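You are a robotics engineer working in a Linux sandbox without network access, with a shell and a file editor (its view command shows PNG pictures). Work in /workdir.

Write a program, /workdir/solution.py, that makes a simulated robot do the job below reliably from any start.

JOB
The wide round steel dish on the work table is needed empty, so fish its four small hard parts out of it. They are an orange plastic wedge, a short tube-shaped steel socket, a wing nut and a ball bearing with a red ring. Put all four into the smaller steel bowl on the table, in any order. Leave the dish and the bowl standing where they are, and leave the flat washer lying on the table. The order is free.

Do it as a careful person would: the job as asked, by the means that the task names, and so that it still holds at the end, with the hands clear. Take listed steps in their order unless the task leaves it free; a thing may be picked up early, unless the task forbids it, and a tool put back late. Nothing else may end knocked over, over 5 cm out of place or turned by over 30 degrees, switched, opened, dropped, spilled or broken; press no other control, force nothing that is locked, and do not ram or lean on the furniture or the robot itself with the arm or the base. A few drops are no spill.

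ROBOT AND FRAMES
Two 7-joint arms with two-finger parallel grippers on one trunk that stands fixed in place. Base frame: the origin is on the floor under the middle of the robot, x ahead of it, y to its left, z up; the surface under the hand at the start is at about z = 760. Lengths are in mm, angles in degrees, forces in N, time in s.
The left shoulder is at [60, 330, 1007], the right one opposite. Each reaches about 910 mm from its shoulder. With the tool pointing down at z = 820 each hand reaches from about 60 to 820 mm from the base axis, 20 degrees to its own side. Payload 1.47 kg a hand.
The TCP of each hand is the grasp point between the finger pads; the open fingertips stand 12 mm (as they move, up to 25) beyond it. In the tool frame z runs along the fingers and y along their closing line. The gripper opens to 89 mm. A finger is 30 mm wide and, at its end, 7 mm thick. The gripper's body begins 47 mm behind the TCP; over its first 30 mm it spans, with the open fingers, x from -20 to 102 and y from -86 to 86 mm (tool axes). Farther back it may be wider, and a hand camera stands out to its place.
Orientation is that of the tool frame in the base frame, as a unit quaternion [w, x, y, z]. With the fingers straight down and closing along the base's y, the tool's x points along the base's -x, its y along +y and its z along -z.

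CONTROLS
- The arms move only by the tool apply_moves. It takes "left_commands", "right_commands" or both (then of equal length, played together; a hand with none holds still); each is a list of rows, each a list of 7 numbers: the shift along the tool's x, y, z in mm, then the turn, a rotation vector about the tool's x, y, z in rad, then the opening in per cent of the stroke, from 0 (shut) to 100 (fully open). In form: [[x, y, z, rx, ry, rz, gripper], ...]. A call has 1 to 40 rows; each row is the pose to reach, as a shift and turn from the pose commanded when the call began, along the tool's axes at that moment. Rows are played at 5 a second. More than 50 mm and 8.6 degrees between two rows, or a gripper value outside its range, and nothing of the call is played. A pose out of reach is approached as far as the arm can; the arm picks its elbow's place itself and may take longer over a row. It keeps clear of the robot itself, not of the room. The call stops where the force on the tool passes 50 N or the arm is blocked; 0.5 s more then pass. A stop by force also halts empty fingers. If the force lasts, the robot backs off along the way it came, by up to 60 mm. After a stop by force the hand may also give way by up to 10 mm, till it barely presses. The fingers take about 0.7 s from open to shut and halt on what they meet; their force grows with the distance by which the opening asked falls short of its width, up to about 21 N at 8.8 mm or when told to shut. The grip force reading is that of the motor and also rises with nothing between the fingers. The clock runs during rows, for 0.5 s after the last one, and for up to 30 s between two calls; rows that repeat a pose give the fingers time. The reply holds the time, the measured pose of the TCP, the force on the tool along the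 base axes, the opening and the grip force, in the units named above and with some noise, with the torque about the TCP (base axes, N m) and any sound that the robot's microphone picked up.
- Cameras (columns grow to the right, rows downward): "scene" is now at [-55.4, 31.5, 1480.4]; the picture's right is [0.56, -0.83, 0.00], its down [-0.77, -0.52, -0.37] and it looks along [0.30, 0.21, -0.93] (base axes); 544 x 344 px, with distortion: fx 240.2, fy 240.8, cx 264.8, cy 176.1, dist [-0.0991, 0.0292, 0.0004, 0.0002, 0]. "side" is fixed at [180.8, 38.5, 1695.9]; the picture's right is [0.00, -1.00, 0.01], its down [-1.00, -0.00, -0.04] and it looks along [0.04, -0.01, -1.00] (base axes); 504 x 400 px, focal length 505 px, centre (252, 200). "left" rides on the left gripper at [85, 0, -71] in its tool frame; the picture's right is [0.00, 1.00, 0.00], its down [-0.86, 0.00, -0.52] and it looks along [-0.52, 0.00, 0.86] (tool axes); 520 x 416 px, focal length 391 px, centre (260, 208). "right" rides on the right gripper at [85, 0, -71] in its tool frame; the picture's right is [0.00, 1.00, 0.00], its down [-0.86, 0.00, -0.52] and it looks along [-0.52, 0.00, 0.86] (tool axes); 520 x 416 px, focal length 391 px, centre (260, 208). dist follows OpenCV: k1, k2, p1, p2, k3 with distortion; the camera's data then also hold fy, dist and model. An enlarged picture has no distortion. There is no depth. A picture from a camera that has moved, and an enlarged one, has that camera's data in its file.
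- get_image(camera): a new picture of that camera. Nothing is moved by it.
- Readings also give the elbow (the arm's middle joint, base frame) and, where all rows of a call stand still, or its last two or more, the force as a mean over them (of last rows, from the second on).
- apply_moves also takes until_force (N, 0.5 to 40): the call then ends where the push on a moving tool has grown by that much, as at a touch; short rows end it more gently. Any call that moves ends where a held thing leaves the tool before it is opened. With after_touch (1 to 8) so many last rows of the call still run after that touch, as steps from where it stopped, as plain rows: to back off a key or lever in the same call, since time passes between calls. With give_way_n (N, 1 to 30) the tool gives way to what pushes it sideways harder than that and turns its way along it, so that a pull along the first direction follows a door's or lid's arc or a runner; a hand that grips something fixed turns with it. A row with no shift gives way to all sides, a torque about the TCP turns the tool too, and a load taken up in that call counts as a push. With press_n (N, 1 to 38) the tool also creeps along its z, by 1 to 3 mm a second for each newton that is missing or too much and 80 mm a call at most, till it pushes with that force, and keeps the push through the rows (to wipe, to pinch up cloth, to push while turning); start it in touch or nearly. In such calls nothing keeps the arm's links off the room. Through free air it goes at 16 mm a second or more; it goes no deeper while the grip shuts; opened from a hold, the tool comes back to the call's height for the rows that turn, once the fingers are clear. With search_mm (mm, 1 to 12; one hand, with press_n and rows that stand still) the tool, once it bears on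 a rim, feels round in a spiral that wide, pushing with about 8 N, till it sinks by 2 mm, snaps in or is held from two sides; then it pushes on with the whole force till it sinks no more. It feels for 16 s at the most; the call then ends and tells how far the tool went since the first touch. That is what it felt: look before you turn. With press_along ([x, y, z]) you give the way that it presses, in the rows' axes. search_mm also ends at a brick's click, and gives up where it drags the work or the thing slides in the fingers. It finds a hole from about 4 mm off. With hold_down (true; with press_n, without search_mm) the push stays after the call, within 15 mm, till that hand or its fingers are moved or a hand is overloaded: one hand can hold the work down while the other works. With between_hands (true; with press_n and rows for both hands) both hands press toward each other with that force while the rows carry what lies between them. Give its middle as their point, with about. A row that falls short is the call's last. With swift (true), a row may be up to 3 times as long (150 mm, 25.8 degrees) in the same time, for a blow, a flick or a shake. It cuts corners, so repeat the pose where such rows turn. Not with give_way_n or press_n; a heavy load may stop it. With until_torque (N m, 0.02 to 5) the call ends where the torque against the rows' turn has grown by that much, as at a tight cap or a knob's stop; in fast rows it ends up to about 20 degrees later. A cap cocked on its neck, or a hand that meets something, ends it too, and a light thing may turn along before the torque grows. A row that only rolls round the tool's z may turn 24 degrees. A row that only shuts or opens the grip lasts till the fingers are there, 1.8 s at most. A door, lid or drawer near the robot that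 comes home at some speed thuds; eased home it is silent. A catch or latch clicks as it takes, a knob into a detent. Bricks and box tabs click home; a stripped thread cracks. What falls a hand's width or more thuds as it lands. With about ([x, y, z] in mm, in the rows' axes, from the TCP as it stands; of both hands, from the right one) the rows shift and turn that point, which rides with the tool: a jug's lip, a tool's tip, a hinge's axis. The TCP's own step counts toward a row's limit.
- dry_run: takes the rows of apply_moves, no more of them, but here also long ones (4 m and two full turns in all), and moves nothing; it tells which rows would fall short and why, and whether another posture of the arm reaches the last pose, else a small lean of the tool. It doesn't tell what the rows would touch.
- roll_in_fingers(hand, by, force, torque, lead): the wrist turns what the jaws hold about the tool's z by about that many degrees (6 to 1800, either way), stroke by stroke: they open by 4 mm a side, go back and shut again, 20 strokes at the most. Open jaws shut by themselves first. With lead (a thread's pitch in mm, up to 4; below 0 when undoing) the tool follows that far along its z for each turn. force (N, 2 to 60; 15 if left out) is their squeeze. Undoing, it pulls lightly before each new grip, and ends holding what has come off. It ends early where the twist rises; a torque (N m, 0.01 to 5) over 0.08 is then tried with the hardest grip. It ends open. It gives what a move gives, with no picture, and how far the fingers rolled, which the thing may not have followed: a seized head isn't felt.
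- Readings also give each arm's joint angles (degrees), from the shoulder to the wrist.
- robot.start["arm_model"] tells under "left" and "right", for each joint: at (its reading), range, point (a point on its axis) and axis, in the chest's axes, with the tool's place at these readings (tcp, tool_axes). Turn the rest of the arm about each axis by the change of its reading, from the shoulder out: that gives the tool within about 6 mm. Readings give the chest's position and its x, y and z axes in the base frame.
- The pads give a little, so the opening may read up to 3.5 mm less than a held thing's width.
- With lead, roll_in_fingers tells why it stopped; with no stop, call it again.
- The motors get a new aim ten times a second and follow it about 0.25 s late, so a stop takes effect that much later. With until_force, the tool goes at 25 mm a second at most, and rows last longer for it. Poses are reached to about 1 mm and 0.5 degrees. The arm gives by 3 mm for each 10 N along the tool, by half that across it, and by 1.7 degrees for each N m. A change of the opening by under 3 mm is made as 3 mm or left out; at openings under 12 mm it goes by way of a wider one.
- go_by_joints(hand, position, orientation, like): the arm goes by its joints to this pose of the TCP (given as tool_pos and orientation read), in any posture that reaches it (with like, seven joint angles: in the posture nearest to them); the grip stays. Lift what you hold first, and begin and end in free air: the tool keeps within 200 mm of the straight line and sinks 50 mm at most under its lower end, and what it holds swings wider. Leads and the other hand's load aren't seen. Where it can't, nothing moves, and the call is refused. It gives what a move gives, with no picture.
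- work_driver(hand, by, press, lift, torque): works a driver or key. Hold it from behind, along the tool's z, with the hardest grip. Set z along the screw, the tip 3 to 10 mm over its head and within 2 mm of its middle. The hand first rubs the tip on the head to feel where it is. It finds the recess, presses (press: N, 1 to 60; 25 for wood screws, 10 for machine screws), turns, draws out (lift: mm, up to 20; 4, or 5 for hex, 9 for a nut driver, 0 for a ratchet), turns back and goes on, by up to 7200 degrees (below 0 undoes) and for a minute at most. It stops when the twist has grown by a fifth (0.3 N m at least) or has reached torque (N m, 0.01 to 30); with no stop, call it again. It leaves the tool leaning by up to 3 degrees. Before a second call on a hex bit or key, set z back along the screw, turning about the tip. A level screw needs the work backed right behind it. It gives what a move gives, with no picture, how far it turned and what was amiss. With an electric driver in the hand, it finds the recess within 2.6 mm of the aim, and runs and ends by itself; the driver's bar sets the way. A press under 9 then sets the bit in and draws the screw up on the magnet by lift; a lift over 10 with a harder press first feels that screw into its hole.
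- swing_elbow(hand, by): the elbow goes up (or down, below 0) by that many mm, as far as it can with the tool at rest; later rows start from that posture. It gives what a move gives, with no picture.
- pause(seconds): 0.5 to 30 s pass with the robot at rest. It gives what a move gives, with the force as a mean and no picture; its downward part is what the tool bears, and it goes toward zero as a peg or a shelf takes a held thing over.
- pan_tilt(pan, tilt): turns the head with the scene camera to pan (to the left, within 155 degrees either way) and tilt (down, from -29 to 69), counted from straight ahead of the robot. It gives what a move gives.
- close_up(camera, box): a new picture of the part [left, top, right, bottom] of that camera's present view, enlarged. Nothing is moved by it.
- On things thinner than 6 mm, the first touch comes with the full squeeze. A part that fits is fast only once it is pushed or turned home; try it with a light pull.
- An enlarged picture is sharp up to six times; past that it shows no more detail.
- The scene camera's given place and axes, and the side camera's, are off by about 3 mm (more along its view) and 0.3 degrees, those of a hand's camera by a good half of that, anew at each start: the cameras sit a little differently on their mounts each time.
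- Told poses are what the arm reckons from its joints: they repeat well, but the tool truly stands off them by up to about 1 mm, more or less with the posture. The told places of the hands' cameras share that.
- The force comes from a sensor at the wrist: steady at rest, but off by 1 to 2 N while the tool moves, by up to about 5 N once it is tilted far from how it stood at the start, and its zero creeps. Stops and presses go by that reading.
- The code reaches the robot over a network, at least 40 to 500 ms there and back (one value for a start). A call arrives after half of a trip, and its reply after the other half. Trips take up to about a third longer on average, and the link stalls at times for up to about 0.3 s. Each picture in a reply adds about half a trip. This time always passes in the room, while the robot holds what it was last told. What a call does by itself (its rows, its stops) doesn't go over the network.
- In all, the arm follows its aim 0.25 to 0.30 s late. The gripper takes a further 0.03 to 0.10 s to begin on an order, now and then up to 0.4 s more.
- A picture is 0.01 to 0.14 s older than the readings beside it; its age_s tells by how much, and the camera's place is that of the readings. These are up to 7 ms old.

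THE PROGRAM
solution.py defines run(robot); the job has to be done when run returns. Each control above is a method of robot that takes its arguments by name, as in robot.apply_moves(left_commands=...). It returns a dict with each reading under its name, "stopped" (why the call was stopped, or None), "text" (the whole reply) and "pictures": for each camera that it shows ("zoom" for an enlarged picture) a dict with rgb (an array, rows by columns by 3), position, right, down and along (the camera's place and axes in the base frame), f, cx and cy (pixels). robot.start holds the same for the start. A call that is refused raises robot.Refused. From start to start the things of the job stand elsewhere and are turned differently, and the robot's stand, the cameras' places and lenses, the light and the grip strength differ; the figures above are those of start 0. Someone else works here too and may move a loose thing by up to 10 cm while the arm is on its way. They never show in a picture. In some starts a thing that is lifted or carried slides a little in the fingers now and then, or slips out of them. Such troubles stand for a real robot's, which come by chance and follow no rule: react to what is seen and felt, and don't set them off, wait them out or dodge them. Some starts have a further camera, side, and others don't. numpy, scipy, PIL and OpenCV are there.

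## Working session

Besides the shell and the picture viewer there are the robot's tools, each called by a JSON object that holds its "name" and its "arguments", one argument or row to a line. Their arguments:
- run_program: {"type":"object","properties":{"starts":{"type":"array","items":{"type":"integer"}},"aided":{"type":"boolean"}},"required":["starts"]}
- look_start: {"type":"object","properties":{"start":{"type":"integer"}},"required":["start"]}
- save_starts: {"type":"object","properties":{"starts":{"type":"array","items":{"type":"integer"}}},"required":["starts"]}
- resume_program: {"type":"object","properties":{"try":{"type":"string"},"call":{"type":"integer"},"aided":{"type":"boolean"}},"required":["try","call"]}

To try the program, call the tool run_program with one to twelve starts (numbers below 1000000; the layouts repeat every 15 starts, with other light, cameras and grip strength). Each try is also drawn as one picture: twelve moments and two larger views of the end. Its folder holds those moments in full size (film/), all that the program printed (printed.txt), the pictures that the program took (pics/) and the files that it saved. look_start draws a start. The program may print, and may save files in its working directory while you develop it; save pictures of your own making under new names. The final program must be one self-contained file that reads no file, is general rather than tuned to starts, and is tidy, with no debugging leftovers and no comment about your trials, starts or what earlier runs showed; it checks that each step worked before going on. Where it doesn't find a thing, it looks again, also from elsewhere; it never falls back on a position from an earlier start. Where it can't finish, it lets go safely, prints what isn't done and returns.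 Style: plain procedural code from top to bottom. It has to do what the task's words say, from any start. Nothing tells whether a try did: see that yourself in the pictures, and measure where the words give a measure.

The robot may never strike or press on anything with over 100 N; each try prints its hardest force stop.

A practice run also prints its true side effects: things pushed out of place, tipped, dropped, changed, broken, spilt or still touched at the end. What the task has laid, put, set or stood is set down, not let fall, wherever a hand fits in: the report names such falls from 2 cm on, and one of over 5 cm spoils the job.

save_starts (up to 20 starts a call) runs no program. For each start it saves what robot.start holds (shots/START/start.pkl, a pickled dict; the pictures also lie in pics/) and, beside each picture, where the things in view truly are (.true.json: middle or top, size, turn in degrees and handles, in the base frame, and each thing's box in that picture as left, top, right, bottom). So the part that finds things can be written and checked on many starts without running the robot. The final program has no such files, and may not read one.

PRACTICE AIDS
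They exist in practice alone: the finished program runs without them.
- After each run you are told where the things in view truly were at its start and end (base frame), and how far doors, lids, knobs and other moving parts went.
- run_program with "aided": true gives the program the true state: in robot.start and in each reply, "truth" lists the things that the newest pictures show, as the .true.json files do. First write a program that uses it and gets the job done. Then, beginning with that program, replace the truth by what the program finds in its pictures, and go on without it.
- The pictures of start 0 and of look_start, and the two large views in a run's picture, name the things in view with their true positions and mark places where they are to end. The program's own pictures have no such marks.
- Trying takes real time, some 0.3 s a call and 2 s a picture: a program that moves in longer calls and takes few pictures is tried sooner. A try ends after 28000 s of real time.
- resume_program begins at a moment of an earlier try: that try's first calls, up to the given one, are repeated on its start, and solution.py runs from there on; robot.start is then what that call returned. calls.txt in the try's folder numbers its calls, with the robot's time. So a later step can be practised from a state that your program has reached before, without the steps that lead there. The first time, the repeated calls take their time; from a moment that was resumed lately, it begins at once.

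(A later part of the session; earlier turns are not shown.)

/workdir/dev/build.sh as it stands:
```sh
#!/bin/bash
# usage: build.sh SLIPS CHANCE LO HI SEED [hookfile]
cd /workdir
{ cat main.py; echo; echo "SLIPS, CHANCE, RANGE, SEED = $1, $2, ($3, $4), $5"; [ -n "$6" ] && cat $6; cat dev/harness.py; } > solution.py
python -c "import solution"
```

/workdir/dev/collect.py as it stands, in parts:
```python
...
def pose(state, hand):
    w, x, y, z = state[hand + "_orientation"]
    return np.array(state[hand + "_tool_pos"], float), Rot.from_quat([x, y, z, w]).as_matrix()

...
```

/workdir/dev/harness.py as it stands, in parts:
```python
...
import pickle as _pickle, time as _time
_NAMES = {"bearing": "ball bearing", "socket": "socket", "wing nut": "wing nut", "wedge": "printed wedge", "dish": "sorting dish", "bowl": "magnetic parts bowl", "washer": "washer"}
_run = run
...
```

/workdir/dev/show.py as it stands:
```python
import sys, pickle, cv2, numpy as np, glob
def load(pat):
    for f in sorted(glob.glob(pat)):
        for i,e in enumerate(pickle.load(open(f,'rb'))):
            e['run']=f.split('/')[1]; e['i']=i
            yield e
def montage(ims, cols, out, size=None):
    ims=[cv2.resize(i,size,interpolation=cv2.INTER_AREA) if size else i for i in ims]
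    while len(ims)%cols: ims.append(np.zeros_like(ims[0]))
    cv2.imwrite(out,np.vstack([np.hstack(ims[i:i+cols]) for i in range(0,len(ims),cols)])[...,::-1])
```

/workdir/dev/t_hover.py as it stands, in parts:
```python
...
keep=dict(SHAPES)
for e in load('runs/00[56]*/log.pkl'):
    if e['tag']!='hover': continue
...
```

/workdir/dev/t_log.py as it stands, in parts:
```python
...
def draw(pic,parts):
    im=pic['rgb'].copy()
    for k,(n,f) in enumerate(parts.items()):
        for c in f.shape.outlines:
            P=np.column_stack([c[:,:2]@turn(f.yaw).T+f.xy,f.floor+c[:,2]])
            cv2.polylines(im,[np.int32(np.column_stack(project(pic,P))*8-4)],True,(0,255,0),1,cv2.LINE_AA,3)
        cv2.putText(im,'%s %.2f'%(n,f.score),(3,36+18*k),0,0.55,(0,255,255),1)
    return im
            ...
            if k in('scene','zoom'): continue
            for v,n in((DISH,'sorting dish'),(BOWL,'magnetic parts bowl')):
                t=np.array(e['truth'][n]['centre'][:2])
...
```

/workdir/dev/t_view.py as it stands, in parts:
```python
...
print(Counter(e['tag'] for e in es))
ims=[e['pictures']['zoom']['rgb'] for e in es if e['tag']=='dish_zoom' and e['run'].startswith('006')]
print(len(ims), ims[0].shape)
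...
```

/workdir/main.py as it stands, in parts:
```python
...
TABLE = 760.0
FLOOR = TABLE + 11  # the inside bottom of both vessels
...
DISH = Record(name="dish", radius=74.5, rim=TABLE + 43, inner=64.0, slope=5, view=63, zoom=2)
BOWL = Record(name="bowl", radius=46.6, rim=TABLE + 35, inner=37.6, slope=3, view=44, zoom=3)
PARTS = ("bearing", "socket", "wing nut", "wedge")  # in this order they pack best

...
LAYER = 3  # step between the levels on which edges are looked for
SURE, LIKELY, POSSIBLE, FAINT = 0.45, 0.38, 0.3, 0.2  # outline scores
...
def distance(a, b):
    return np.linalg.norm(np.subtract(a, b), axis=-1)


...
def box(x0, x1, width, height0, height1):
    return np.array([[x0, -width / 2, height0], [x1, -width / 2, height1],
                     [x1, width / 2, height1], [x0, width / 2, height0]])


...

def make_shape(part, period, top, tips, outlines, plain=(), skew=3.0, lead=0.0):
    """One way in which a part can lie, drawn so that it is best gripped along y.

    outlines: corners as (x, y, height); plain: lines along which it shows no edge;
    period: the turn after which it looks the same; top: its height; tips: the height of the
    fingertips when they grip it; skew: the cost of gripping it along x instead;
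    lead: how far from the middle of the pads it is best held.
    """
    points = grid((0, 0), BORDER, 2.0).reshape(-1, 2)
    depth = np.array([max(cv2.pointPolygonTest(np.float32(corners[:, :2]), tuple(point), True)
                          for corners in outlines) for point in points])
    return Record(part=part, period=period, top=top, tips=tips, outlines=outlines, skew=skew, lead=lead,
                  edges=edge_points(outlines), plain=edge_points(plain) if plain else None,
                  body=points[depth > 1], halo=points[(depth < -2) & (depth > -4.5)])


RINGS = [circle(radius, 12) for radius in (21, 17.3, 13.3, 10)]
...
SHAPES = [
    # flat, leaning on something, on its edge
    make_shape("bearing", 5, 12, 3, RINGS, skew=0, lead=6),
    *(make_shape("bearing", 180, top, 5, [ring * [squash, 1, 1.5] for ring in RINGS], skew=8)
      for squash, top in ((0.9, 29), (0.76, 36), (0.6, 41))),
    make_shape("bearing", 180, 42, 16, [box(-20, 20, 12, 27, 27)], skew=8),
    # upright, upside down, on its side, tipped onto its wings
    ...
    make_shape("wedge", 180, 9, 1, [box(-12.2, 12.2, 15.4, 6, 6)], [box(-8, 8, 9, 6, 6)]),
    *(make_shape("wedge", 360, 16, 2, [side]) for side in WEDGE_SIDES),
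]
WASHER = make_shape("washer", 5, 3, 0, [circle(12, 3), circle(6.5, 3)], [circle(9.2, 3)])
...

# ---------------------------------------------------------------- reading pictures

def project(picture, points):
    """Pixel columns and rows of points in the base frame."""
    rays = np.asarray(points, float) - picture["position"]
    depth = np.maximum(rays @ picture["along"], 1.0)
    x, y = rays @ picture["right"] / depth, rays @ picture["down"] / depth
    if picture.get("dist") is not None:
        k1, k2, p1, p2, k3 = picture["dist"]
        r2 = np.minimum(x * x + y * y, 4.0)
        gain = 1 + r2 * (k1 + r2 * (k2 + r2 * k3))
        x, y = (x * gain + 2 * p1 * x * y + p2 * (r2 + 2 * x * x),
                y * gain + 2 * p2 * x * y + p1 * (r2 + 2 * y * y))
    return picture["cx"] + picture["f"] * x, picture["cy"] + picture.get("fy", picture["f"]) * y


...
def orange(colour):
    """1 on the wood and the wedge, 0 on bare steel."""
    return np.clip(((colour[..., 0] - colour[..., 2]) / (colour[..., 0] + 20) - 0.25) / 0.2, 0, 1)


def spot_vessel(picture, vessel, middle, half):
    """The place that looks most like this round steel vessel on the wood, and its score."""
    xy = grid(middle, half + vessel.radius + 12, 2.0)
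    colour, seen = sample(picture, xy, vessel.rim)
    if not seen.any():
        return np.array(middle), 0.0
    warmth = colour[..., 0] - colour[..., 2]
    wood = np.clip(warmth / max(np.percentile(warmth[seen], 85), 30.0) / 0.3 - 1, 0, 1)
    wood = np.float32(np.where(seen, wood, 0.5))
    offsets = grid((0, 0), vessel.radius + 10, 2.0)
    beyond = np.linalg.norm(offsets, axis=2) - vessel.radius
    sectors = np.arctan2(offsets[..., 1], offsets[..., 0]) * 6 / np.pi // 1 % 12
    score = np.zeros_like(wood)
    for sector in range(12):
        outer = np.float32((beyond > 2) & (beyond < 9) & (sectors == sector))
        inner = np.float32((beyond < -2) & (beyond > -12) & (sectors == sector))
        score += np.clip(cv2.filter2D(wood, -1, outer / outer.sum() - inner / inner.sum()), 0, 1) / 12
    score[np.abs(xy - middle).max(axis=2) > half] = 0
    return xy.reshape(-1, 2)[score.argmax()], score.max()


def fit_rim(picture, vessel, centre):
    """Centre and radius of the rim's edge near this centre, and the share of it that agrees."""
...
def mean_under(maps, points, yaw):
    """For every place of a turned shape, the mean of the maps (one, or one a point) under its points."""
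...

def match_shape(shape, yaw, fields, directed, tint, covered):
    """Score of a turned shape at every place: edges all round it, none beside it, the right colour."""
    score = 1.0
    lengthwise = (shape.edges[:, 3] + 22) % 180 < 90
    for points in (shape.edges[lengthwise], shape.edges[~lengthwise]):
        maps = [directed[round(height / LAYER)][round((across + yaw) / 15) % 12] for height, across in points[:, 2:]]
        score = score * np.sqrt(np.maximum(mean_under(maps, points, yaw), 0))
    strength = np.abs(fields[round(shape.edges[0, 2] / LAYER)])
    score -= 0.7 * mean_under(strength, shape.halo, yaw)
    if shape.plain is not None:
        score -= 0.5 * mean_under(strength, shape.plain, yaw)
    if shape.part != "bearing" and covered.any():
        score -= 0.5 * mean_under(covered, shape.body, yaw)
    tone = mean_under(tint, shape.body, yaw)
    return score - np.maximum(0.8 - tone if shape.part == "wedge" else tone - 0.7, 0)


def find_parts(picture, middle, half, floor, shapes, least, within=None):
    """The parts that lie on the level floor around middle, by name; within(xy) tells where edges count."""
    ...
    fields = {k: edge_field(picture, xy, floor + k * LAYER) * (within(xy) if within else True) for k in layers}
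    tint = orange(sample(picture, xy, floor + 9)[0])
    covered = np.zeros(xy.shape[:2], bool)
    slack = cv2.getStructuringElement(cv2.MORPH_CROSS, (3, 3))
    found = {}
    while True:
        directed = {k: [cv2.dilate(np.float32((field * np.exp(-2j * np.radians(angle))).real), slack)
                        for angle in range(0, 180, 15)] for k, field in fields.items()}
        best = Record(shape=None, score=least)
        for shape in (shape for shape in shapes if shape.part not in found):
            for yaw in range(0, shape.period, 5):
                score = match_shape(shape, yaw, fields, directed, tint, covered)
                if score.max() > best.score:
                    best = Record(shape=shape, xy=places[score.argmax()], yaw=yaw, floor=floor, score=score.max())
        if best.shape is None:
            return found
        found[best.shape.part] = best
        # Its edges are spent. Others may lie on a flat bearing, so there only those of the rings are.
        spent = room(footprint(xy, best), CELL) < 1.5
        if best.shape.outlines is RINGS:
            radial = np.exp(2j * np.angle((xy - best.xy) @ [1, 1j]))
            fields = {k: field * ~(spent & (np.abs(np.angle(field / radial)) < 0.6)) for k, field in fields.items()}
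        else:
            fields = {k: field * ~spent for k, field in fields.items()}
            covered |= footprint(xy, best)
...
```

View /workdir/view/g.png

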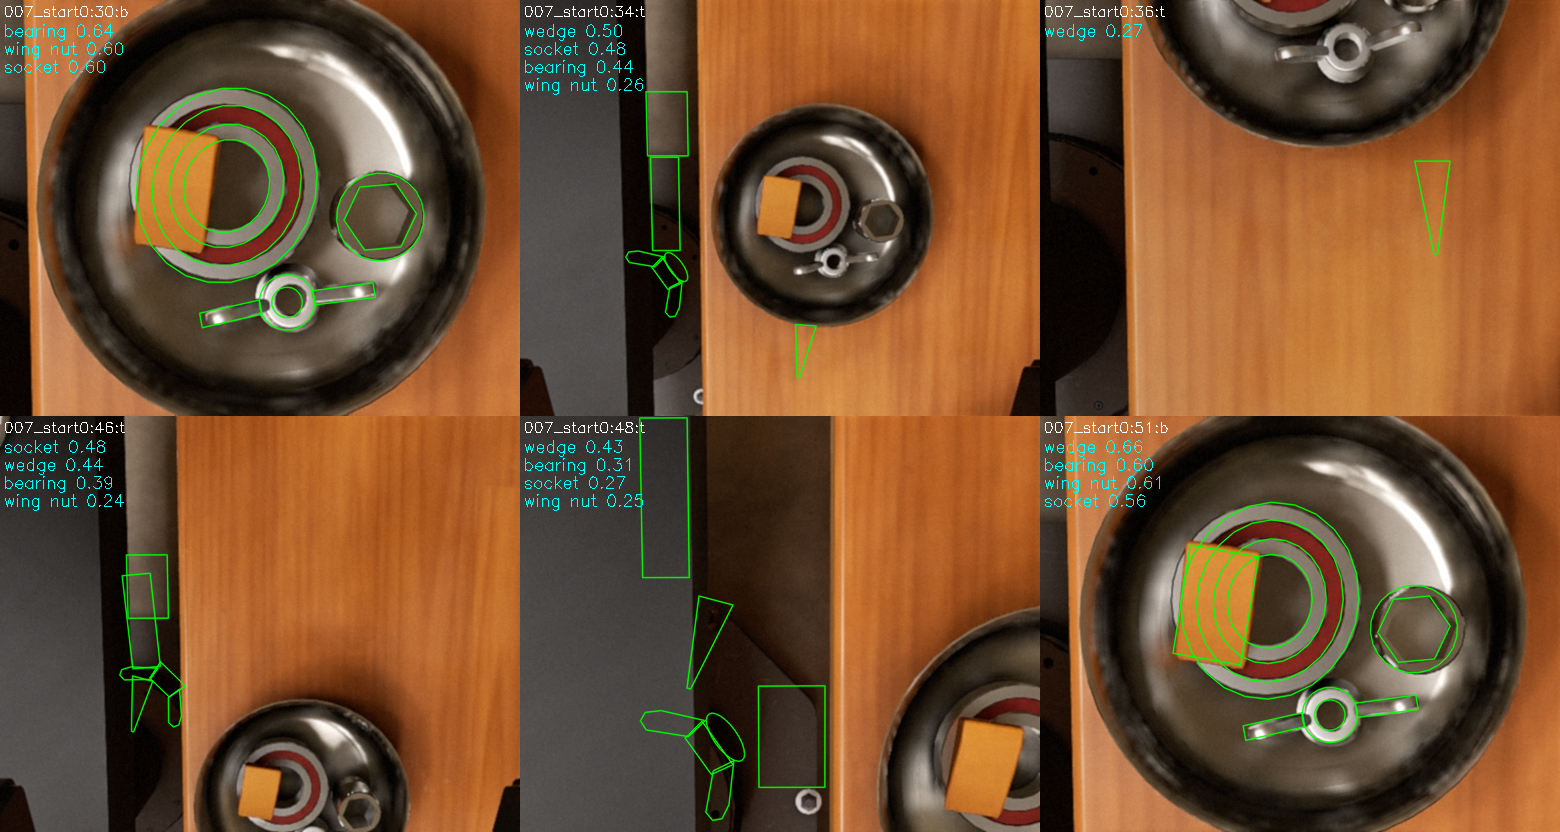

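```bash
cd /workdir; python - <<'E'
s=open('main.py').read()
s=s.replace('''    return np.clip(((colour[..., 0] - colour[..., 2]) / (colour[..., 0] + 20) - 0.25) / 0.2, 0, 1)
''','''    warmth = colour[..., 0] - colour[..., 2]
    return np.clip(np.minimum(warmth / (colour[..., 0] + 20) - 0.25, (warmth - 25) / 125) / 0.2, 0, 1)
''')
s=s.replace("plain=(), skew=3.0, lead=0.0):","plain=(), skew=3.0, lead=0.0, rare=False):")
s=s.replace("lead: how far from the middle of the pads it is best held.","lead: how far from the middle of the pads it is best held; rare: it seldom lies like this.")
s=s.replace("skew=skew, lead=lead,\n","skew=skew, lead=lead, rare=rare,\n")
s=s.replace("for ring in RINGS], skew=8)","for ring in RINGS], skew=8, rare=True)").replace("[box(-20, 20, 12, 27, 27)], skew=8)","[box(-20, 20, 12, 27, 27)], skew=8, rare=True)").replace("16, 2, [side])","16, 2, [side], rare=True)")
s=s.replace("def match_shape(shape, yaw, fields, directed, tint, covered):","def match_shape(shape, yaw, strengths, directed, tint, covered, on_wood):")
s=s.replace("strength = np.abs(fields[round(shape.edges[0, 2] / LAYER)])\n    score -= 0.7 * mean_under(strength, shape.halo, yaw)","strength = strengths[round(shape.edges[0, 2] / LAYER)]\n    score -= 0.7 * mean_under(strength, shape.halo, yaw) + 0.12 * shape.rare")
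s=s.replace("    tone = mean_under(tint","    if on_wood:\n        score -= np.maximum(0.55 - mean_under(tint, shape.halo, yaw), 0)\n    tone = mean_under(tint")
s=s.replace('''        best = Record(shape=None, score=least)
        for shape in (shape for shape in shapes if shape.part not in found):
            for yaw in range(0, shape.period, 5):
                score = match_shape(shape, yaw, fields, directed, tint, covered)
                if score.max() > best.score:
                    best = Record(shape=shape, xy=places[score.argmax()], yaw=yaw, floor=floor, score=score.max())
        if best.shape is None:
            return found
''','''        strengths = {k: np.float32(np.abs(field)) for k, field in fields.items()}
        matches = []
        for shape in (shape for shape in shapes if shape.part not in found):
            for yaw in range(0, shape.period, 5):
                score = match_shape(shape, yaw, strengths, directed, tint, covered, floor == TABLE)
                if score.max() > least:
                    matches.append(Record(shape=shape, xy=places[score.argmax()], yaw=yaw, floor=floor,
                                          score=score.max()))
        if not matches:
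            return found
        best = max(matches, key=lambda match: (match.shape.part == "wedge" and match.score > SURE, match.score))
''')
open('main.py','w').write(s)
E
cat > dev/t_match.py <<'E'
import sys,time; sys.path.insert(0,'dev'); sys.path.insert(0,'.')
from show import load
from main import *
from multiprocessing import Pool
cv2.setNumThreads(1)
NM={"bearing": "ball bearing", "socket": "socket", "wing nut": "wing nut", "wedge": "printed wedge","washer":"washer"}
ALL=SHAPES+[WASHER]
def one(e):
    pic=e['pictures']['zoom']; tr=e['truth']; d=np.array(tr['sorting dish']['centre'][:2]); b=np.array(tr['magnetic parts bowl']['centre'][:2])
    mid=pic['position'][:2]
    indish=distance(mid,d)<70
    if indish:
        c,_,share=fit_rim(pic,DISH,d)
        if share>0.3: d=c
        half=57; mid=d; fs=find_parts(pic,d,half,FLOOR,SHAPES,0.12,lambda xy:distance(xy,d)<63)
    else:
        half=36 if pic['f']>1000 else 60
        fs=find_parts(pic,mid,half,TABLE,ALL,0.12,lambda xy:(distance(xy,d)>77.5)&(distance(xy,b)>50))
    out=[]; where='dish' if indish else 'table'
    for n,f in fs.items():
        t=tr.get(NM[n]); u,v=project(pic,[*f.xy,775])
        good=t is not None and distance(f.xy,t['centre'][:2])<7
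        if good and not(60<u<460 and 60<v<356): continue
        out.append((where,n,[s is f.shape for s in ALL].index(True),bool(good),float(f.score),e['run'][9:]+':%d'%e['i']))
    for n in NM:
        if NM[n] not in tr: continue
        c=np.array(tr[NM[n]]['centre']); u,v=project(pic,c)
        if not(65<u<455 and 65<v<351) or np.abs(c[:2]-mid).max()>half-4: continue
        if indish!=(distance(c[:2],d)<70) or distance(c[:2],b)<45: continue
        if not any(o[1]==n and o[3] for o in out): print('missed',where,n,e['run'],e['i'])
    return out
es=[e for e in load('runs/00[56]*/log.pkl') if (e['tag'].startswith('part') and e['tag'].endswith('zoom') or e['tag'] in('dish_zoom','table_zoom','lost_zoom')) and not (e['tag']=='dish_zoom' and e['run'].startswith('005') and 3<e['i']<17)]
t0=time.time()
R=sum(Pool(2).map(one,es),[])
print(len(es),time.time()-t0)
for k in sorted({r[:3] for r in R}):
    g=sorted([r for r in R if r[:3]==k and r[3]],key=lambda r:r[4]); f=sorted([r for r in R if r[:3]==k and not r[3]],key=lambda r:-r[4])
    print(*k,len(g),'low',*['%.2f(%s)'%r[4:] for r in g[:2]],'| false',*['%.2f(%s)'%r[4:] for r in f[:3]])
E
python dev/t_match.py
```

```text
missed table socket 006_start11 6
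101 238.22866010665894
dish bearing 0 18 low 0.72(11:22) 0.74(15:24) | false
dish bearing 4 0 low | false 0.25(14:36) 0.24(10:17) 0.23(12:22)
dish socket 9 8 low 0.68(7:2) 0.68(9:2) | false 0.20(11:38) 0.19(12:34) 0.18(12:22)
dish socket 10 17 low 0.54(14:22) 0.54(12:20) | false 0.38(11:10) 0.17(8:20) 0.17(10:17)
dish wedge 11 30 low 0.78(13:20) 0.85(13:38) | false
dish wing nut 5 11 low 0.51(11:10) 0.59(13:20) | false 0.16(12:24)
dish wing nut 6 3 low 0.77(16:20) 0.77(16:24) | false 0.28(11:24) 0.14(4:20) 0.13(10:17)
dish wing nut 7 9 low 0.64(12:34) 0.68(12:22) | false 0.17(7:26) 0.16(13:38) 0.15(8:20)
dish wing nut 8 5 low 0.61(14:24) 0.62(14:20) | false 0.17(11:32) 0.16(11:38) 0.16(12:36)
table bearing 0 16 low 0.43(11:6) 0.80(12:32) | false
table bearing 1 1 low 0.55(13:36) | false
table bearing 4 0 low | false 0.16(16:10)
table socket 9 0 low | false 0.39(14:30) 0.22(15:8) 0.20(15:32)
table socket 10 13 low 0.36(13:32) 0.52(16:36) | false 0.36(11:6) 0.20(12:8) 0.20(14:8)
table washer 14 0 low | false 0.18(16:6)
table wedge 11 10 low 0.48(16:38) 0.62(14:10) | false 0.30(7:20) 0.29(13:8) 0.29(15:30)
table wedge 12 0 low | false 0.47(11:6) 0.46(13:32) 0.42(13:6)
table wedge 13 0 low | false 0.36(15:6) 0.29(16:12) 0.29(15:36)
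table wing nut 5 5 low 0.62(12:10) 0.63(13:10) | false 0.22(14:8) 0.16(13:32)
table wing nut 7 6 low 0.61(16:10) 0.63(14:14) | false 0.23(11:6) 0.19(15:36) 0.18(16:6)
table wing nut 8 2 low 0.60(7:10) 0.72(11:34) | false 0.35(16:30) 0.21(15:6) 0.21(13:8)
```

```bash
cd /workdir; cat > dev/t_case.py <<'E'
import sys; sys.path.insert(0,'dev')
from t_log import *
import show
es={(e['run'][9:],str(e['i'])):e for e in show.load('runs/00[56]*/log.pkl')}
ims=[]
for a in sys.argv[1:]:
    e=es[tuple(a.split(':'))]
    pic=e['pictures']['zoom']; tr=e['truth']; d=np.array(tr['sorting dish']['centre'][:2]); b=np.array(tr['magnetic parts bowl']['centre'][:2])
    mid=pic['position'][:2]
    if distance(mid,d)<70: fs=find_parts(pic,d,57,FLOOR,SHAPES,0.25,lambda xy:distance(xy,d)<63)
    else: fs=find_parts(pic,mid,36 if pic['f']>1000 else 60,TABLE,SHAPES+[WASHER],0.25,lambda xy:(distance(xy,d)>77.5)&(distance(xy,b)>50))
    im=draw(pic,fs); cv2.putText(im,a,(3,16),0,0.5,(255,255,255),1); ims.append(im)
montage(ims,3,'view/g.png')
E
python dev/t_case.py 11:6 13:32 13:6 14:30 16:30 13:36 && echo ok
```

```text
ok
```

View /workdir/view/g.png

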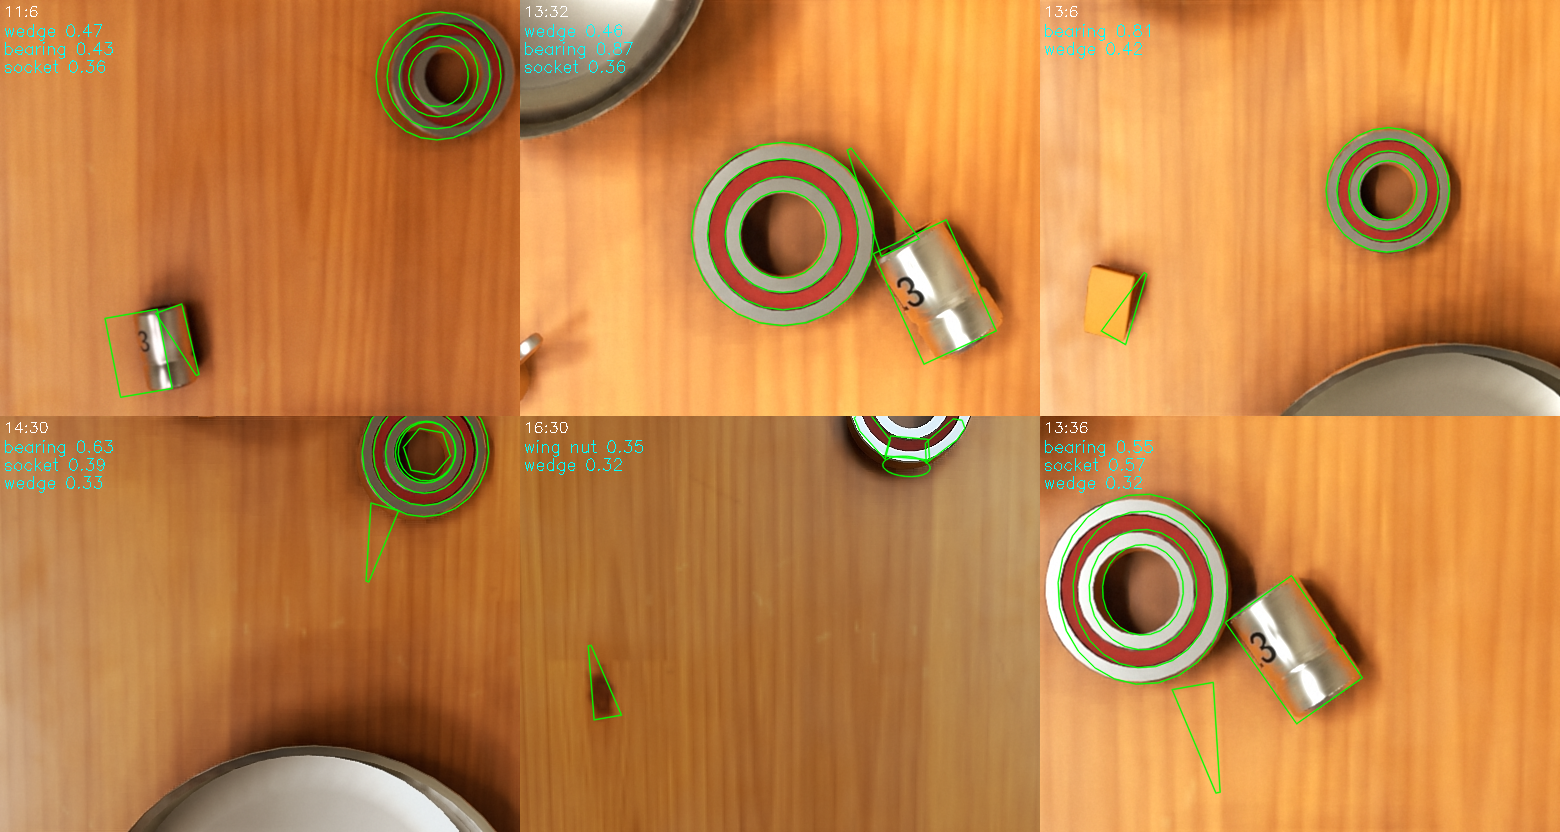

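```bash
cd /workdir; python - <<'E'
s=open('main.py').read()
s=s.replace("lead=0.0, rare=False):","lead=0.0, handicap=0.0):").replace("rare: it seldom lies like this.","handicap: taken off the score of a rare pose.")
s=s.replace("lead=lead, rare=rare,","lead=lead, handicap=handicap,").replace("skew=8, rare=True","skew=8, handicap=0.12").replace("[side], rare=True","[side], handicap=0.25").replace("0.12 * shape.rare","shape.handicap")
s=s.replace('match.shape.part == "wedge" and match.score > SURE','match.shape.part == "wedge" and match.score > 0.55')
open('main.py','w').write(s)
E
dev/build.sh 5 0.7 0.0 1.0 1
```

```text
(no output)
```

{"name": "run_program", "arguments": {
  "starts": [1,2,4,7],
  "aided": true
}}

```text
start 1: the program ran to its end; ended at 770 s after 293 calls; force stops 0; side effects: none; picture: runs/008_start1/film.png
truly, at the start (base frame, mm): printed wedge middle [344.0, -198.0, 775.0], turned -90.0 degrees; magnetic parts bowl middle [336.0, 229.0, 777.0], turned 35.0 degrees; socket middle [398.0, -199.0, 785.0], turned -90.0 degrees; wing nut middle [342.0, -145.0, 781.0], turned -90.0 degrees; ball bearing middle [394.0, -145.0, 777.0], turned -90.0 degrees; cycle key middle [518.0, -336.0, 820.0], slid to -0.0 (shut 0.0, open 3.0); close key middle [518.0, -303.0, 820.0], slid to -0.0 (shut 0.0, open 3.0); mode switch middle [520.0, -376.0, 823.0], slid to 0.0 (shut 0.0, open 16.0); open key middle [518.0, -270.0, 820.0], slid to -0.0 (shut 0.0, open 3.0); kitchen scale tare button middle [514.0, 215.0, 779.0], slid to -0.0 (shut 0.0, open 2.0); motor plug middle [611.0, 90.0, 768.0], turned -90.0 degrees; driver power switch middle [562.0, -376.0, 823.0], slid to 0.0 (shut 0.0, open 16.0); claw driver middle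 [540.0, -330.0, 788.0], turned -90.0 degrees; washer middle [330.0, -391.0, 761.0], turned -90.0 degrees; sorting dish middle [370.0, -171.0, 781.0], turned -90.0 degrees; kitchen scale middle [600.0, 270.0, 769.0], turned -90.0 degrees
truly, at the end (base frame, mm): printed wedge middle [344.0, -198.0, 775.0], turned -90.0 degrees; magnetic parts bowl middle [336.0, 229.0, 777.0], turned 35.0 degrees; socket middle [398.0, -199.0, 785.0], turned -90.0 degrees; wing nut middle [342.0, -145.0, 781.0], turned -90.0 degrees; ball bearing middle [394.0, -145.0, 777.0], turned -90.0 degrees; sorting dish middle [370.0, -171.0, 781.0], turned -90.0 degrees; open key middle [518.0, -270.0, 820.0], slid to -0.0 (shut 0.0, open 3.0); close key middle [518.0, -303.0, 820.0], slid to -0.0 (shut 0.0, open 3.0); cycle key middle [518.0, -336.0, 820.0], slid to -0.0 (shut 0.0, open 3.0); claw driver middle [540.0, -330.0, 788.0], turned -90.0 degrees; mode switch middle [520.0, -376.0, 823.0], slid to 0.0 (shut 0.0, open 16.0); washer middle [330.0, -391.0, 761.0], turned -90.0 degrees; motor lead middle [692.0, -56.0, 763.0]; motor plug middle [611.0, 90.0, 768.0], turned -90.0 degrees; steel base plate middle [523.0, -522.0, 766.0], turned -90.0 degrees; driver mains cord middle [765.0, -273.0, 917.0]
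truly, parts that move: cycle key slides from 0 (shut) to 3 (open) mm: -0 at the start, -0 to -0 on the way, -0 at the end; close key slides from 0 (shut) to 3 (open) mm: -0 at the start, -0 to -0 on the way, -0 at the end; mode switch slides from 0 (shut) to 16 (open) mm: 0 at the start, 0 to 0 on the way, 0 at the end; open key slides from 0 (shut) to 3 (open) mm: -0 at the start, -0 to -0 on the way, -0 at the end; kitchen scale tare button slides from 0 (shut) to 2 (open) mm: -0 at the start, -0 to -0 on the way, -0 at the end; driver power switch slides from 0 (shut) to 16 (open) mm: 0 at the start, 0 to 0 on the way, 0 at the end
Not in the bowl: bearing, socket, wing nut, wedge
left scene 2.2 1.0 mount [ 0.   0.5 -1. ] 
  bearing #0 D s0.89 e0.3 t0 m5.5 o-6 UNREACHED FAIL 
  bearing #0 D s0.89 e1.1 t0 m4.7 o-10 UNREACHED FAIL 
  bearing #0 D s0.87 e0.4 t0 m4.7 o-10 UNREACHED FAIL 
  bearing #0 D s0.90 e0.4 t0 m2.6 o-6 UNREACHED FAIL 
  bearing #0 D s0.87 e1.0 t0 m2.1 o12 UNREACHED FAIL 
  bearing #0 D s0.90 e0.6 t0 m2.1 o-12 UNREACHED FAIL 
  bearing #0 D s0.87 e0.0 t0 m1.9 o-8 UNREACHED FAIL 
  bearing #0 D s0.88 e1.0 t0 m1.7 o-10 UNREACHED FAIL 
  socket #9 D s0.63 e0.9 t0 m5.5 o0 UNREACHED FAIL 
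  socket #9 D s0.61 e1.3 t0 m5.2 o2 UNREACHED FAIL 
  socket #9 D s0.59 e0.1 t0 m5.3 o2 UNREACHED FAIL 
  socket #9 D s0.58 e0.7 t0 m4.9 o-2 UNREACHED FAIL 
  socket #9 D s0.61 e1.0 t0 m4.9 o4 UNREACHED FAIL 
  socket #9 D s0.59 e0.8 t0 m4.7 o4 UNREACHED FAIL 
  socket #9 D s0.62 e0.6 t0 m4.7 o4 UNREACHED FAIL 
  socket #9 D s0.61 e1.0 t0 m4.3 o6 UNREACHED FAIL 
  socket #9 D s0.62 e1.1 t0 m2.5 o0 UNREACHED FAIL 
  socket #9 D s0.62 e0.5 t0 m2.3 o2 UNREACHED FAIL 
  socket #9 D s0.58 e0.8 t0 m2.2 o2 UNREACHED FAIL 
  socket #9 D s0.61 e0.8 t0 m1.9 o4 UNREACHED FAIL 
  socket #9 D s0.63 e1.2 t0 m1.5 o6 UNREACHED FAIL 
  socket #9 D s0.65 e0.8 t0 m1.9 o-2 UNREACHED FAIL 
  socket #9 D s0.65 e0.7 t0 m1.3 o-6 UNREACHED FAIL 
  socket #9 D s0.61 e0.2 t0 m1.7 o4 UNREACHED FAIL 
  wing nut #5 D s0.58 e1.3 t0 m4.8 o-4 UNREACHED FAIL 
  wing nut #5 D s0.60 e1.0 t0 m3.9 o-2 UNREACHED FAIL 
  wing nut #5 D s0.60 e0.6 t0 m3.3 o-6 UNREACHED FAIL 
  wing nut #5 D s0.60 e1.0 t0 m2.9 o0 UNREACHED FAIL 
  wing nut #5 D s0.57 e0.8 t0 m1.8 o-4 UNREACHED FAIL 
  wing nut #5 D s0.61 e1.1 t0 m0.9 o-2 UNREACHED FAIL 
  wing nut #5 D s0.62 e1.2 t0 m0.3 o-6 UNREACHED FAIL 
  wedge #11 D s0.89 e0.9 t0 m4.7 o4 UNREACHED FAIL 
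  wedge #11 D s0.89 e0.8 t0 m3.8 o4 UNREACHED FAIL 
  wedge #11 D s0.90 e1.1 t0 m3.4 o2 UNREACHED FAIL 
  wedge #11 D s0.90 e1.0 t0 m1.7 o4 UNREACHED FAIL 
  wedge #11 D s0.88 e1.1 t0 m1.4 o4 UNREACHED FAIL 
  wedge #11 D s0.88 e1.4 t0 m0.8 o4 UNREACHED FAIL 
  wedge #11 D s0.88 e0.7 t0 m0.4 o2 UNREACHED FAIL 
  wedge #11 D s0.88 e0.7 t0 m0.6 o6 UNREACHED FAIL 
  socket #9 D s0.60 e1.0 t0 m-0.4 o0 UNREACHED FAIL 
  end {'bearing': (378, 6), 'socket': (432, 14), 'wing nut': (374, 10), 'wedge': (427, 4)} [0.31] clock 770.3 cpu 342

start 2: the program ran to its end; ended at 400 s after 205 calls; force stops 0; side effects: none; picture: runs/008_start2/film.png
truly, at the start (base frame, mm): printed wedge middle [344.0, -281.0, 775.0], turned -90.0 degrees; magnetic parts bowl middle [310.0, 129.0, 777.0], turned -139.0 degrees; socket middle [398.0, -282.0, 785.0], turned -90.0 degrees; wing nut middle [342.0, -228.0, 781.0], turned -90.0 degrees; ball bearing middle [394.0, -228.0, 777.0], turned -90.0 degrees; open key middle [518.0, -270.0, 820.0], slid to -0.0 (shut 0.0, open 3.0); mode switch middle [520.0, -376.0, 823.0], slid to 0.0 (shut 0.0, open 16.0); close key middle [518.0, -303.0, 820.0], slid to -0.0 (shut 0.0, open 3.0); driver power switch middle [562.0, -376.0, 823.0], slid to 0.0 (shut 0.0, open 16.0); sorting dish middle [370.0, -254.0, 781.0], turned -90.0 degrees; cycle key middle [518.0, -336.0, 820.0], slid to -0.0 (shut 0.0, open 3.0); motor plug middle [611.0, 90.0, 768.0], turned -90.0 degrees; steel base plate middle [523.0, -522.0, 766.0], turned -90.0 degrees; motor lead middle [692.0, -56.0, 763.0]; wooden test cylinder middle [680.0, -255.0, 815.0], turned -90.0 degrees; claw driver middle [540.0, -330.0, 788.0], turned -90.0 degrees
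truly, at the end (base frame, mm): printed wedge middle [330.0, 121.0, 787.0], turned -20.0 degrees; magnetic parts bowl middle [310.0, 129.0, 777.0], turned -139.0 degrees; socket middle [291.0, 117.0, 785.0], turned 47.0 degrees; wing nut middle [299.0, 148.0, 781.0], turned -101.0 degrees; ball bearing middle [323.0, 125.0, 777.0], turned -53.0 degrees; sorting dish middle [370.0, -254.0, 781.0], turned -90.0 degrees; close key middle [518.0, -303.0, 820.0], slid to -0.0 (shut 0.0, open 3.0); open key middle [518.0, -270.0, 820.0], slid to -0.0 (shut 0.0, open 3.0); cycle key middle [518.0, -336.0, 820.0], slid to -0.0 (shut 0.0, open 3.0); mode switch middle [520.0, -376.0, 823.0], slid to 0.0 (shut 0.0, open 16.0); claw driver middle [540.0, -330.0, 788.0], turned -90.0 degrees; driver power switch middle [562.0, -376.0, 823.0], slid to 0.0 (shut 0.0, open 16.0); washer middle [330.0, -474.0, 761.0], turned -90.0 degrees; steel base plate middle [523.0, -522.0, 766.0], turned -90.0 degrees; wooden test cylinder middle [680.0, -255.0, 815.0], turned -90.0 degrees; driver mains cord middle [766.0, -273.0, 917.0]
truly, parts that move: open key slides from 0 (shut) to 3 (open) mm: -0 at the start, -0 to -0 on the way, -0 at the end; mode switch slides from 0 (shut) to 16 (open) mm: 0 at the start, 0 to 0 on the way, 0 at the end; close key slides from 0 (shut) to 3 (open) mm: -0 at the start, -0 to -0 on the way, -0 at the end; driver power switch slides from 0 (shut) to 16 (open) mm: 0 at the start, 0 to 0 on the way, 0 at the end; cycle key slides from 0 (shut) to 3 (open) mm: -0 at the start, -0 to -0 on the way, -0 at the end; kitchen scale tare button slides from 0 (shut) to 2 (open) mm: -0 at the start, -0 to -0 on the way, -0 at the end
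All four parts are in the bowl.
right scene 4.5 2.2 mount [-1.8  0.3 -2.5] 
  bearing #0 D s0.88 e0.0 t0 m5.5 o6 gap41.6 FORCED0.24 
  search bearing 160 found 
  bearing #0 T s0.85 e0.9 t0 m5.6 o-6 gap41.2 FORCED0.24 
  search bearing 160 found 
  bearing #0 T s0.87 e0.4 t0 m5.6 o-6 gap41.6 FORCED0.22 
  search bearing 160 found 
  bearing #0 T s0.86 e0.5 t0 m5.6 o-6 gap41.2 h-0/0 
  socket #9 D s0.67 e0.6 t0 m5.6 o0 gap17.2 FORCED0.33 
  search socket 160 found 
  socket #9 T s0.69 e0.9 t0 m5.6 o0 gap16.8 FORCED0.56 
  search socket 160 found 
  socket #9 T s0.76 e0.5 t0 m5.6 o0 gap18.9 h0/0 
  wing nut #5 D s0.64 e0.8 t0 m4.8 o4 gap12.3 h8/9 
  wedge #11 D s0.92 e0.3 t0 m4.5 o-6 gap16.0 STOP[stopped in row 9 (right hand): the held thing left the tool;] 
  search wedge 800 found 
  wedge #11 T s0.74 e0.5 t0 m4.7 o-2 gap16.0 h12/12 
  end {'bearing': (13, 6), 'socket': (22, 14), 'wing nut': (21, 10), 'wedge': (21, 16)} [0.66, 0.62, 0.59, 0.62] clock 399.7 cpu 129

start 4: the program ran to its end; ended at 1544 s after 1006 calls; force stops 0; side effects: none; picture: runs/008_start4/film.png
truly, at the start (base frame, mm): printed wedge middle [382.0, -107.0, 775.0], turned -90.0 degrees; magnetic parts bowl middle [407.0, 96.0, 777.0], turned -89.0 degrees; socket middle [436.0, -108.0, 785.0], turned -90.0 degrees; wing nut middle [380.0, -54.0, 781.0], turned -90.0 degrees; ball bearing middle [432.0, -54.0, 777.0], turned -90.0 degrees; open key middle [518.0, -270.0, 820.0], slid to -0.0 (shut 0.0, open 3.0); close key middle [518.0, -303.0, 820.0], slid to -0.0 (shut 0.0, open 3.0); cycle key middle [518.0, -336.0, 820.0], slid to -0.0 (shut 0.0, open 3.0); mode switch middle [520.0, -376.0, 823.0], slid to 0.0 (shut 0.0, open 16.0); washer middle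 [368.0, -300.0, 761.0], turned -90.0 degrees; claw driver middle [540.0, -330.0, 788.0], turned -90.0 degrees; driver power switch middle [562.0, -376.0, 823.0], slid to 0.0 (shut 0.0, open 16.0); sorting dish middle [408.0, -80.0, 781.0], turned -90.0 degrees; kitchen scale tare button middle [514.0, 215.0, 779.0], slid to -0.0 (shut 0.0, open 2.0); wooden test cylinder middle [680.0, -255.0, 815.0], turned -90.0 degrees; driver mains cord middle [765.0, -273.0, 917.0]
truly, at the end (base frame, mm): printed wedge middle [415.0, -4.0, 764.0], turned -1.0 degrees; magnetic parts bowl middle [407.0, 96.0, 777.0], turned -88.0 degrees; socket middle [391.0, 82.0, 785.0], turned -180.0 degrees; wing nut middle [393.0, 111.0, 781.0], turned -80.0 degrees; ball bearing middle [421.0, 85.0, 777.0], turned -164.0 degrees; mode switch middle [520.0, -376.0, 823.0], slid to 0.0 (shut 0.0, open 16.0); cycle key middle [518.0, -336.0, 820.0], slid to -0.0 (shut 0.0, open 3.0); close key middle [518.0, -303.0, 820.0], slid to -0.0 (shut 0.0, open 3.0); washer middle [368.0, -300.0, 761.0], turned -90.0 degrees; steel base plate middle [523.0, -522.0, 766.0], turned -90.0 degrees; open key middle [518.0, -270.0, 820.0], slid to -0.0 (shut 0.0, open 3.0); claw driver middle [540.0, -330.0, 788.0], turned -90.0 degrees; plain carton middle [732.0, -648.0, 1020.0], turned -62.0 degrees
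truly, parts that move: open key slides from 0 (shut) to 3 (open) mm: -0 at the start, -0 to -0 on the way, -0 at the end; close key slides from 0 (shut) to 3 (open) mm: -0 at the start, -0 to -0 on the way, -0 at the end; cycle key slides from 0 (shut) to 3 (open) mm: -0 at the start, -0 to -0 on the way, -0 at the end; mode switch slides from 0 (shut) to 16 (open) mm: 0 at the start, 0 to 0 on the way, 0 at the end; driver power switch slides from 0 (shut) to 16 (open) mm: 0 at the start, 0 to 0 on the way, 0 at the end; kitchen scale tare button slides from 0 (shut) to 2 (open) mm: -0 at the start, -0 to -0 on the way, -0 at the end
 FAIL 
  search wedge 800 found 
  wedge #11 T s0.42 e225.0 t0 m1.9 o-4 UNREACHED FAIL 
  search wedge 800 found 
  wedge #11 T s0.45 e225.0 t0 m1.3 o-12 UNREACHED FAIL UNREACHED 
  search wedge 800 found 
  wedge #11 T s0.40 e225.8 t0 m4.9 o-4 doubt 
  search wedge 800 found 
  wedge #11 T s0.40 e243.3 t0 m0.2 o-10 FAIL 
  search wedge 800 found 
  wedge #11 T s0.40 e244.7 t0 m-3.6 o-12 doubt 
  search wedge 800 found 
  wedge #11 T s0.42 e243.7 t0 m-2.8 o-10 FAIL 
  search wedge 800 found 
  wedge #11 T s0.39 e243.7 t0 m-5.8 o-10 FAIL 
  search wedge 800 found 
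  wedge #11 T s0.45 e243.3 t0 m-8.8 o-10 FAIL 
  search wedge 800 found 
  wedge #11 T s0.41 e440.8 t0 m0.2 o-10 doubt 
  search wedge 800 found 
  wedge #11 T s0.41 e441.0 t0 m0.2 o-10 FAIL 
  search wedge 800 found 
  wedge #11 T s0.41 e441.2 t0 m-2.8 o-10 FAIL 
  search wedge 800 found 
  wedge #11 T s0.43 e442.0 t0 m-6.6 o-12 FAIL UNREACHED UNREACHED 
  search wedge 800 found 
  wedge #11 T s0.42 e788.0 t0 m2.4 o-4 FAIL UNREACHED UNREACHED 
  search wedge 800 found 
  wedge #11 T s0.44 e791.1 t0 m-4.7 o-8 FAIL UNREACHED UNREACHED 
  search wedge 800 found 
  wedge #11 T s0.48 e786.3 t0 m-3.8 o-4 FAIL UNREACHED UNREACHED 
  search wedge 800 found 
  wedge #11 T s0.47 e786.3 t0 m-6.3 o-4 FAIL UNREACHED UNREACHED 
  search wedge 800 found 
  wedge #11 T s0.46 e786.5 t0 m-7.6 o-4 FAIL UNREACHED UNREACHED UNREACHED UNREACHED 
  search wedge 800 found 
  wedge #11 T s0.49 e766.8 t0 m-1.4 o0 doubt UNREACHED UNREACHED 
  search wedge 800 found 
  wedge #11 T s0.42 e758.7 t0 m4.6 o-6 FAIL UNREACHED 
  search wedge 800 found 
  wedge #11 T s0.43 e760.5 t0 m1.9 o-4 doubt UNREACHED 
  search wedge 800 found 
  wedge #11 T s0.42 e760.6 t0 m1.9 o-4 doubt UNREACHED 
  search wedge 800 found 
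  wedge #11 T s0.40 e762.0 t0 m4.9 o-4 doubt UNREACHED UNREACHED 
  search wedge 800 found 
  wedge #11 T s0.45 e768.8 t0 m-0.3 o0 doubt UNREACHED UNREACHED 
  search wedge 800 found 
  wedge #11 T s0.44 e760.6 t0 m4.6 o-6 FAIL UNREACHED 
  search wedge 800 found 
  wedge #11 T s0.42 e760.7 t0 m4.9 o-4 doubt 
  search wedge 800 found 
  wedge #11 T s0.42 e767.2 t0 m4.9 o-4 doubt 
  search wedge 800 found 
  wedge #11 T s0.45 e779.1 t0 m4.9 o-4 FAIL 
  search wedge 800 found 
  wedge #11 T s0.46 e788.8 t0 m-11.0 o-2 doubt 
  search wedge 800 found 
  wedge #11 T s0.49 e784.9 t0 m-10.7 o-2 FAIL 
  end {'bearing': (17, 6), 'socket': (21, 14), 'wing nut': (20, 10), 'wedge': (100, -7)} [0.78, 0.58, 0.59] clock 1543.8 cpu 399

start 7: the program ran to its end; ended at 373 s after 198 calls; force stops 0; side effects: none; picture: runs/008_start7/film.png
truly, at the start (base frame, mm): printed wedge middle [394.0, -282.0, 775.0], turned -90.0 degrees; magnetic parts bowl middle [322.0, -41.0, 777.0], turned -129.0 degrees; socket middle [448.0, -283.0, 785.0], turned -90.0 degrees; wing nut middle [392.0, -229.0, 781.0], turned -90.0 degrees; ball bearing middle [444.0, -229.0, 777.0], turned -90.0 degrees; open key middle [568.0, -270.0, 820.0], slid to -0.0 (shut 0.0, open 3.0); sorting dish middle [420.0, -255.0, 781.0], turned -90.0 degrees; motor plug middle [661.0, 90.0, 768.0], turned -90.0 degrees; close key middle [568.0, -303.0, 820.0], slid to -0.0 (shut 0.0, open 3.0); kitchen scale tare button middle [564.0, 215.0, 779.0], slid to -0.0 (shut 0.0, open 2.0); washer middle [380.0, -475.0, 761.0], turned -90.0 degrees; motor lead middle [742.0, -56.0, 763.0]; cycle key middle [568.0, -336.0, 820.0], slid to -0.0 (shut 0.0, open 3.0); mode switch middle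 [570.0, -376.0, 823.0], slid to 0.0 (shut 0.0, open 16.0); claw driver middle [590.0, -330.0, 788.0], turned -90.0 degrees; wooden test cylinder middle [730.0, -255.0, 815.0], turned -90.0 degrees
truly, at the end (base frame, mm): printed wedge middle [339.0, -55.0, 775.0], turned -110.0 degrees; magnetic parts bowl middle [323.0, -42.0, 777.0], turned -128.0 degrees; socket middle [341.0, -25.0, 785.0], turned -79.0 degrees; wing nut middle [332.0, -67.0, 778.0], turned -160.0 degrees; ball bearing middle [308.0, -35.0, 777.0], turned -13.0 degrees; sorting dish middle [417.0, -252.0, 781.0], turned -93.0 degrees; close key middle [568.0, -303.0, 820.0], slid to -0.0 (shut 0.0, open 3.0); cycle key middle [568.0, -336.0, 820.0], slid to -0.0 (shut 0.0, open 3.0); open key middle [568.0, -270.0, 820.0], slid to -0.0 (shut 0.0, open 3.0); mode switch middle [570.0, -376.0, 823.0], slid to 0.0 (shut 0.0, open 16.0); claw driver middle [590.0, -330.0, 788.0], turned -90.0 degrees; driver power switch middle [612.0, -376.0, 823.0], slid to 0.0 (shut 0.0, open 16.0); washer middle [380.0, -475.0, 761.0], turned -90.0 degrees; steel base plate middle [573.0, -522.0, 766.0], turned -90.0 degrees; wooden test cylinder middle [730.0, -255.0, 815.0], turned -90.0 degrees; driver mains cord middle [815.0, -273.0, 917.0]
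truly, parts that move: open key slides from 0 (shut) to 3 (open) mm: -0 at the start, -0 to -0 on the way, -0 at the end; close key slides from 0 (shut) to 3 (open) mm: -0 at the start, -0 to -0 on the way, -0 at the end; kitchen scale tare button slides from 0 (shut) to 2 (open) mm: -0 at the start, -0 to -0 on the way, -0 at the end; cycle key slides from 0 (shut) to 3 (open) mm: -0 at the start, -0 to -0 on the way, -0 at the end; mode switch slides from 0 (shut) to 16 (open) mm: 0 at the start, 0 to 0 on the way, 0 at the end; driver power switch slides from 0 (shut) to 16 (open) mm: 0 at the start, 0 to 0 on the way, 0 at the end
All four parts are in the bowl.
right scene 6.7 5.0 mount [-0.4 -0.1 -1.7] 
  bearing #0 D s0.89 e1.5 t0 m5.5 o6 STOP[stopped in row 4 (right hand): the held thing left the tool;] LOST 
  bearing #0 D s0.90 e0.9 t0 m5.5 o6 gap41.5 FORCED0.61 
  search bearing 160 found 
  bearing #0 T s0.87 e1.3 t0 m5.6 o6 gap41.5 FORCED0.01 
  search bearing 160 found 
  bearing #0 T s0.86 e1.8 t0 m5.6 o6 gap41.5 FORCED0.99 
  socket #9 D s0.66 e2.0 t0 m5.6 o0 gap19.0 FORCED0.23 
  socket #9 D s0.55 e1.6 t0 m5.6 o0 gap17.3 h-0/0 
  wing nut #5 D s0.60 e2.2 t0 m4.8 o4 gap12.2 FORCED0.20 
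  wedge #11 D s0.94 e1.4 t0 m4.5 o-6 gap16.0 h26/11 h10/11 
  wing nut #5 D s0.58 e2.2 t0 m-5.1 o0 FAIL 
  wing nut #5 D s0.54 e1.9 t0 m-6.4 o0 FAIL 
  wing nut #5 D s0.56 e1.6 t0 m-6.4 o-2 FAIL 
  wing nut #5 D s0.50 e1.4 t0 m-6.5 o12 gap16.0 h9/9 
  end {'bearing': (16, 6), 'socket': (24, 14), 'wing nut': (26, 7), 'wedge': (20, 4)} [0.55, 0.84, 0.6, 0.33] clock 372.4 cpu 126
```

```bash
cd /workdir; head -c 5000 runs/008_start1/calls.txt | cut -c1-330 | sed -n 1,26p; head -20 runs/008_start4/printed.txt | cut -c1-200
```

```text
1 2.7 s go_by_joints
2 5.4 s go_by_joints
3 6.6 s pan_tilt
4 6.9 s get_image
5 10.2 s go_by_joints
6 12.7 s apply_moves
7 13.0 s get_image
8 14.2 s apply_moves
9 14.5 s get_image
10 18.0 s apply_moves
11 18.3 s get_image
12 23.6 s apply_moves
13 23.8 s get_image
14 28.1 s apply_moves
15 28.5 s get_image
16 28.9 s close_up
17 34.2 s apply_moves
18 34.4 s get_image
19 34.8 s close_up
20 42.9 s apply_moves
21 46.6 s apply_moves
22 46.9 s get_image
23 47.3 s close_up
24 52.5 s apply_moves
25 52.7 s get_image
26 53.1 s close_up
Not in the bowl: wedge
left scene 4.0 7.3 mount [-1.3  2.  -1. ] 
  bearing #0 D s0.82 e0.8 t0 m5.6 o-6 gap41.6 FORCED0.52 
  search bearing 160 found 
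  bearing #0 T s0.86 e0.7 t0 m5.6 o-6 gap42.0 FORCED0.77 
  socket #9 D s0.67 e1.6 t0 m5.5 o0 gap19.2 h-0/0 
  wing nut #5 D s0.72 e1.4 t0 m4.8 o-4 gap12.4 h9/9 
  wedge #11 D s0.92 e0.7 t0 m4.7 o4 gap16.0 FORCED0.53 
  search wedge 800 found 
  wedge #11 T s0.39 e219.4 t0 m4.0 o8 UNREACHED FAIL 
  search wedge 800 found 
  wedge #11 T s0.46 e222.9 t0 m4.2 o-6 FAIL 
  search wedge 800 found 
  wedge #11 T s0.46 e222.9 t0 m0.7 o-12 UNREACHED FAIL 
  search wedge 800 found 
  wedge #11 T s0.46 e222.9 t0 m0.5 o-8 FAIL 
  search wedge 800 found 
  wedge #11 T s0.49 e222.4 t0 m0.4 o10 gap4.4 FORCED0.17 
  search wedge 800 found 
  wedge #11 T s0.40 e225.0 t0 m4.9 o-4 UNREACHED FAIL 
```

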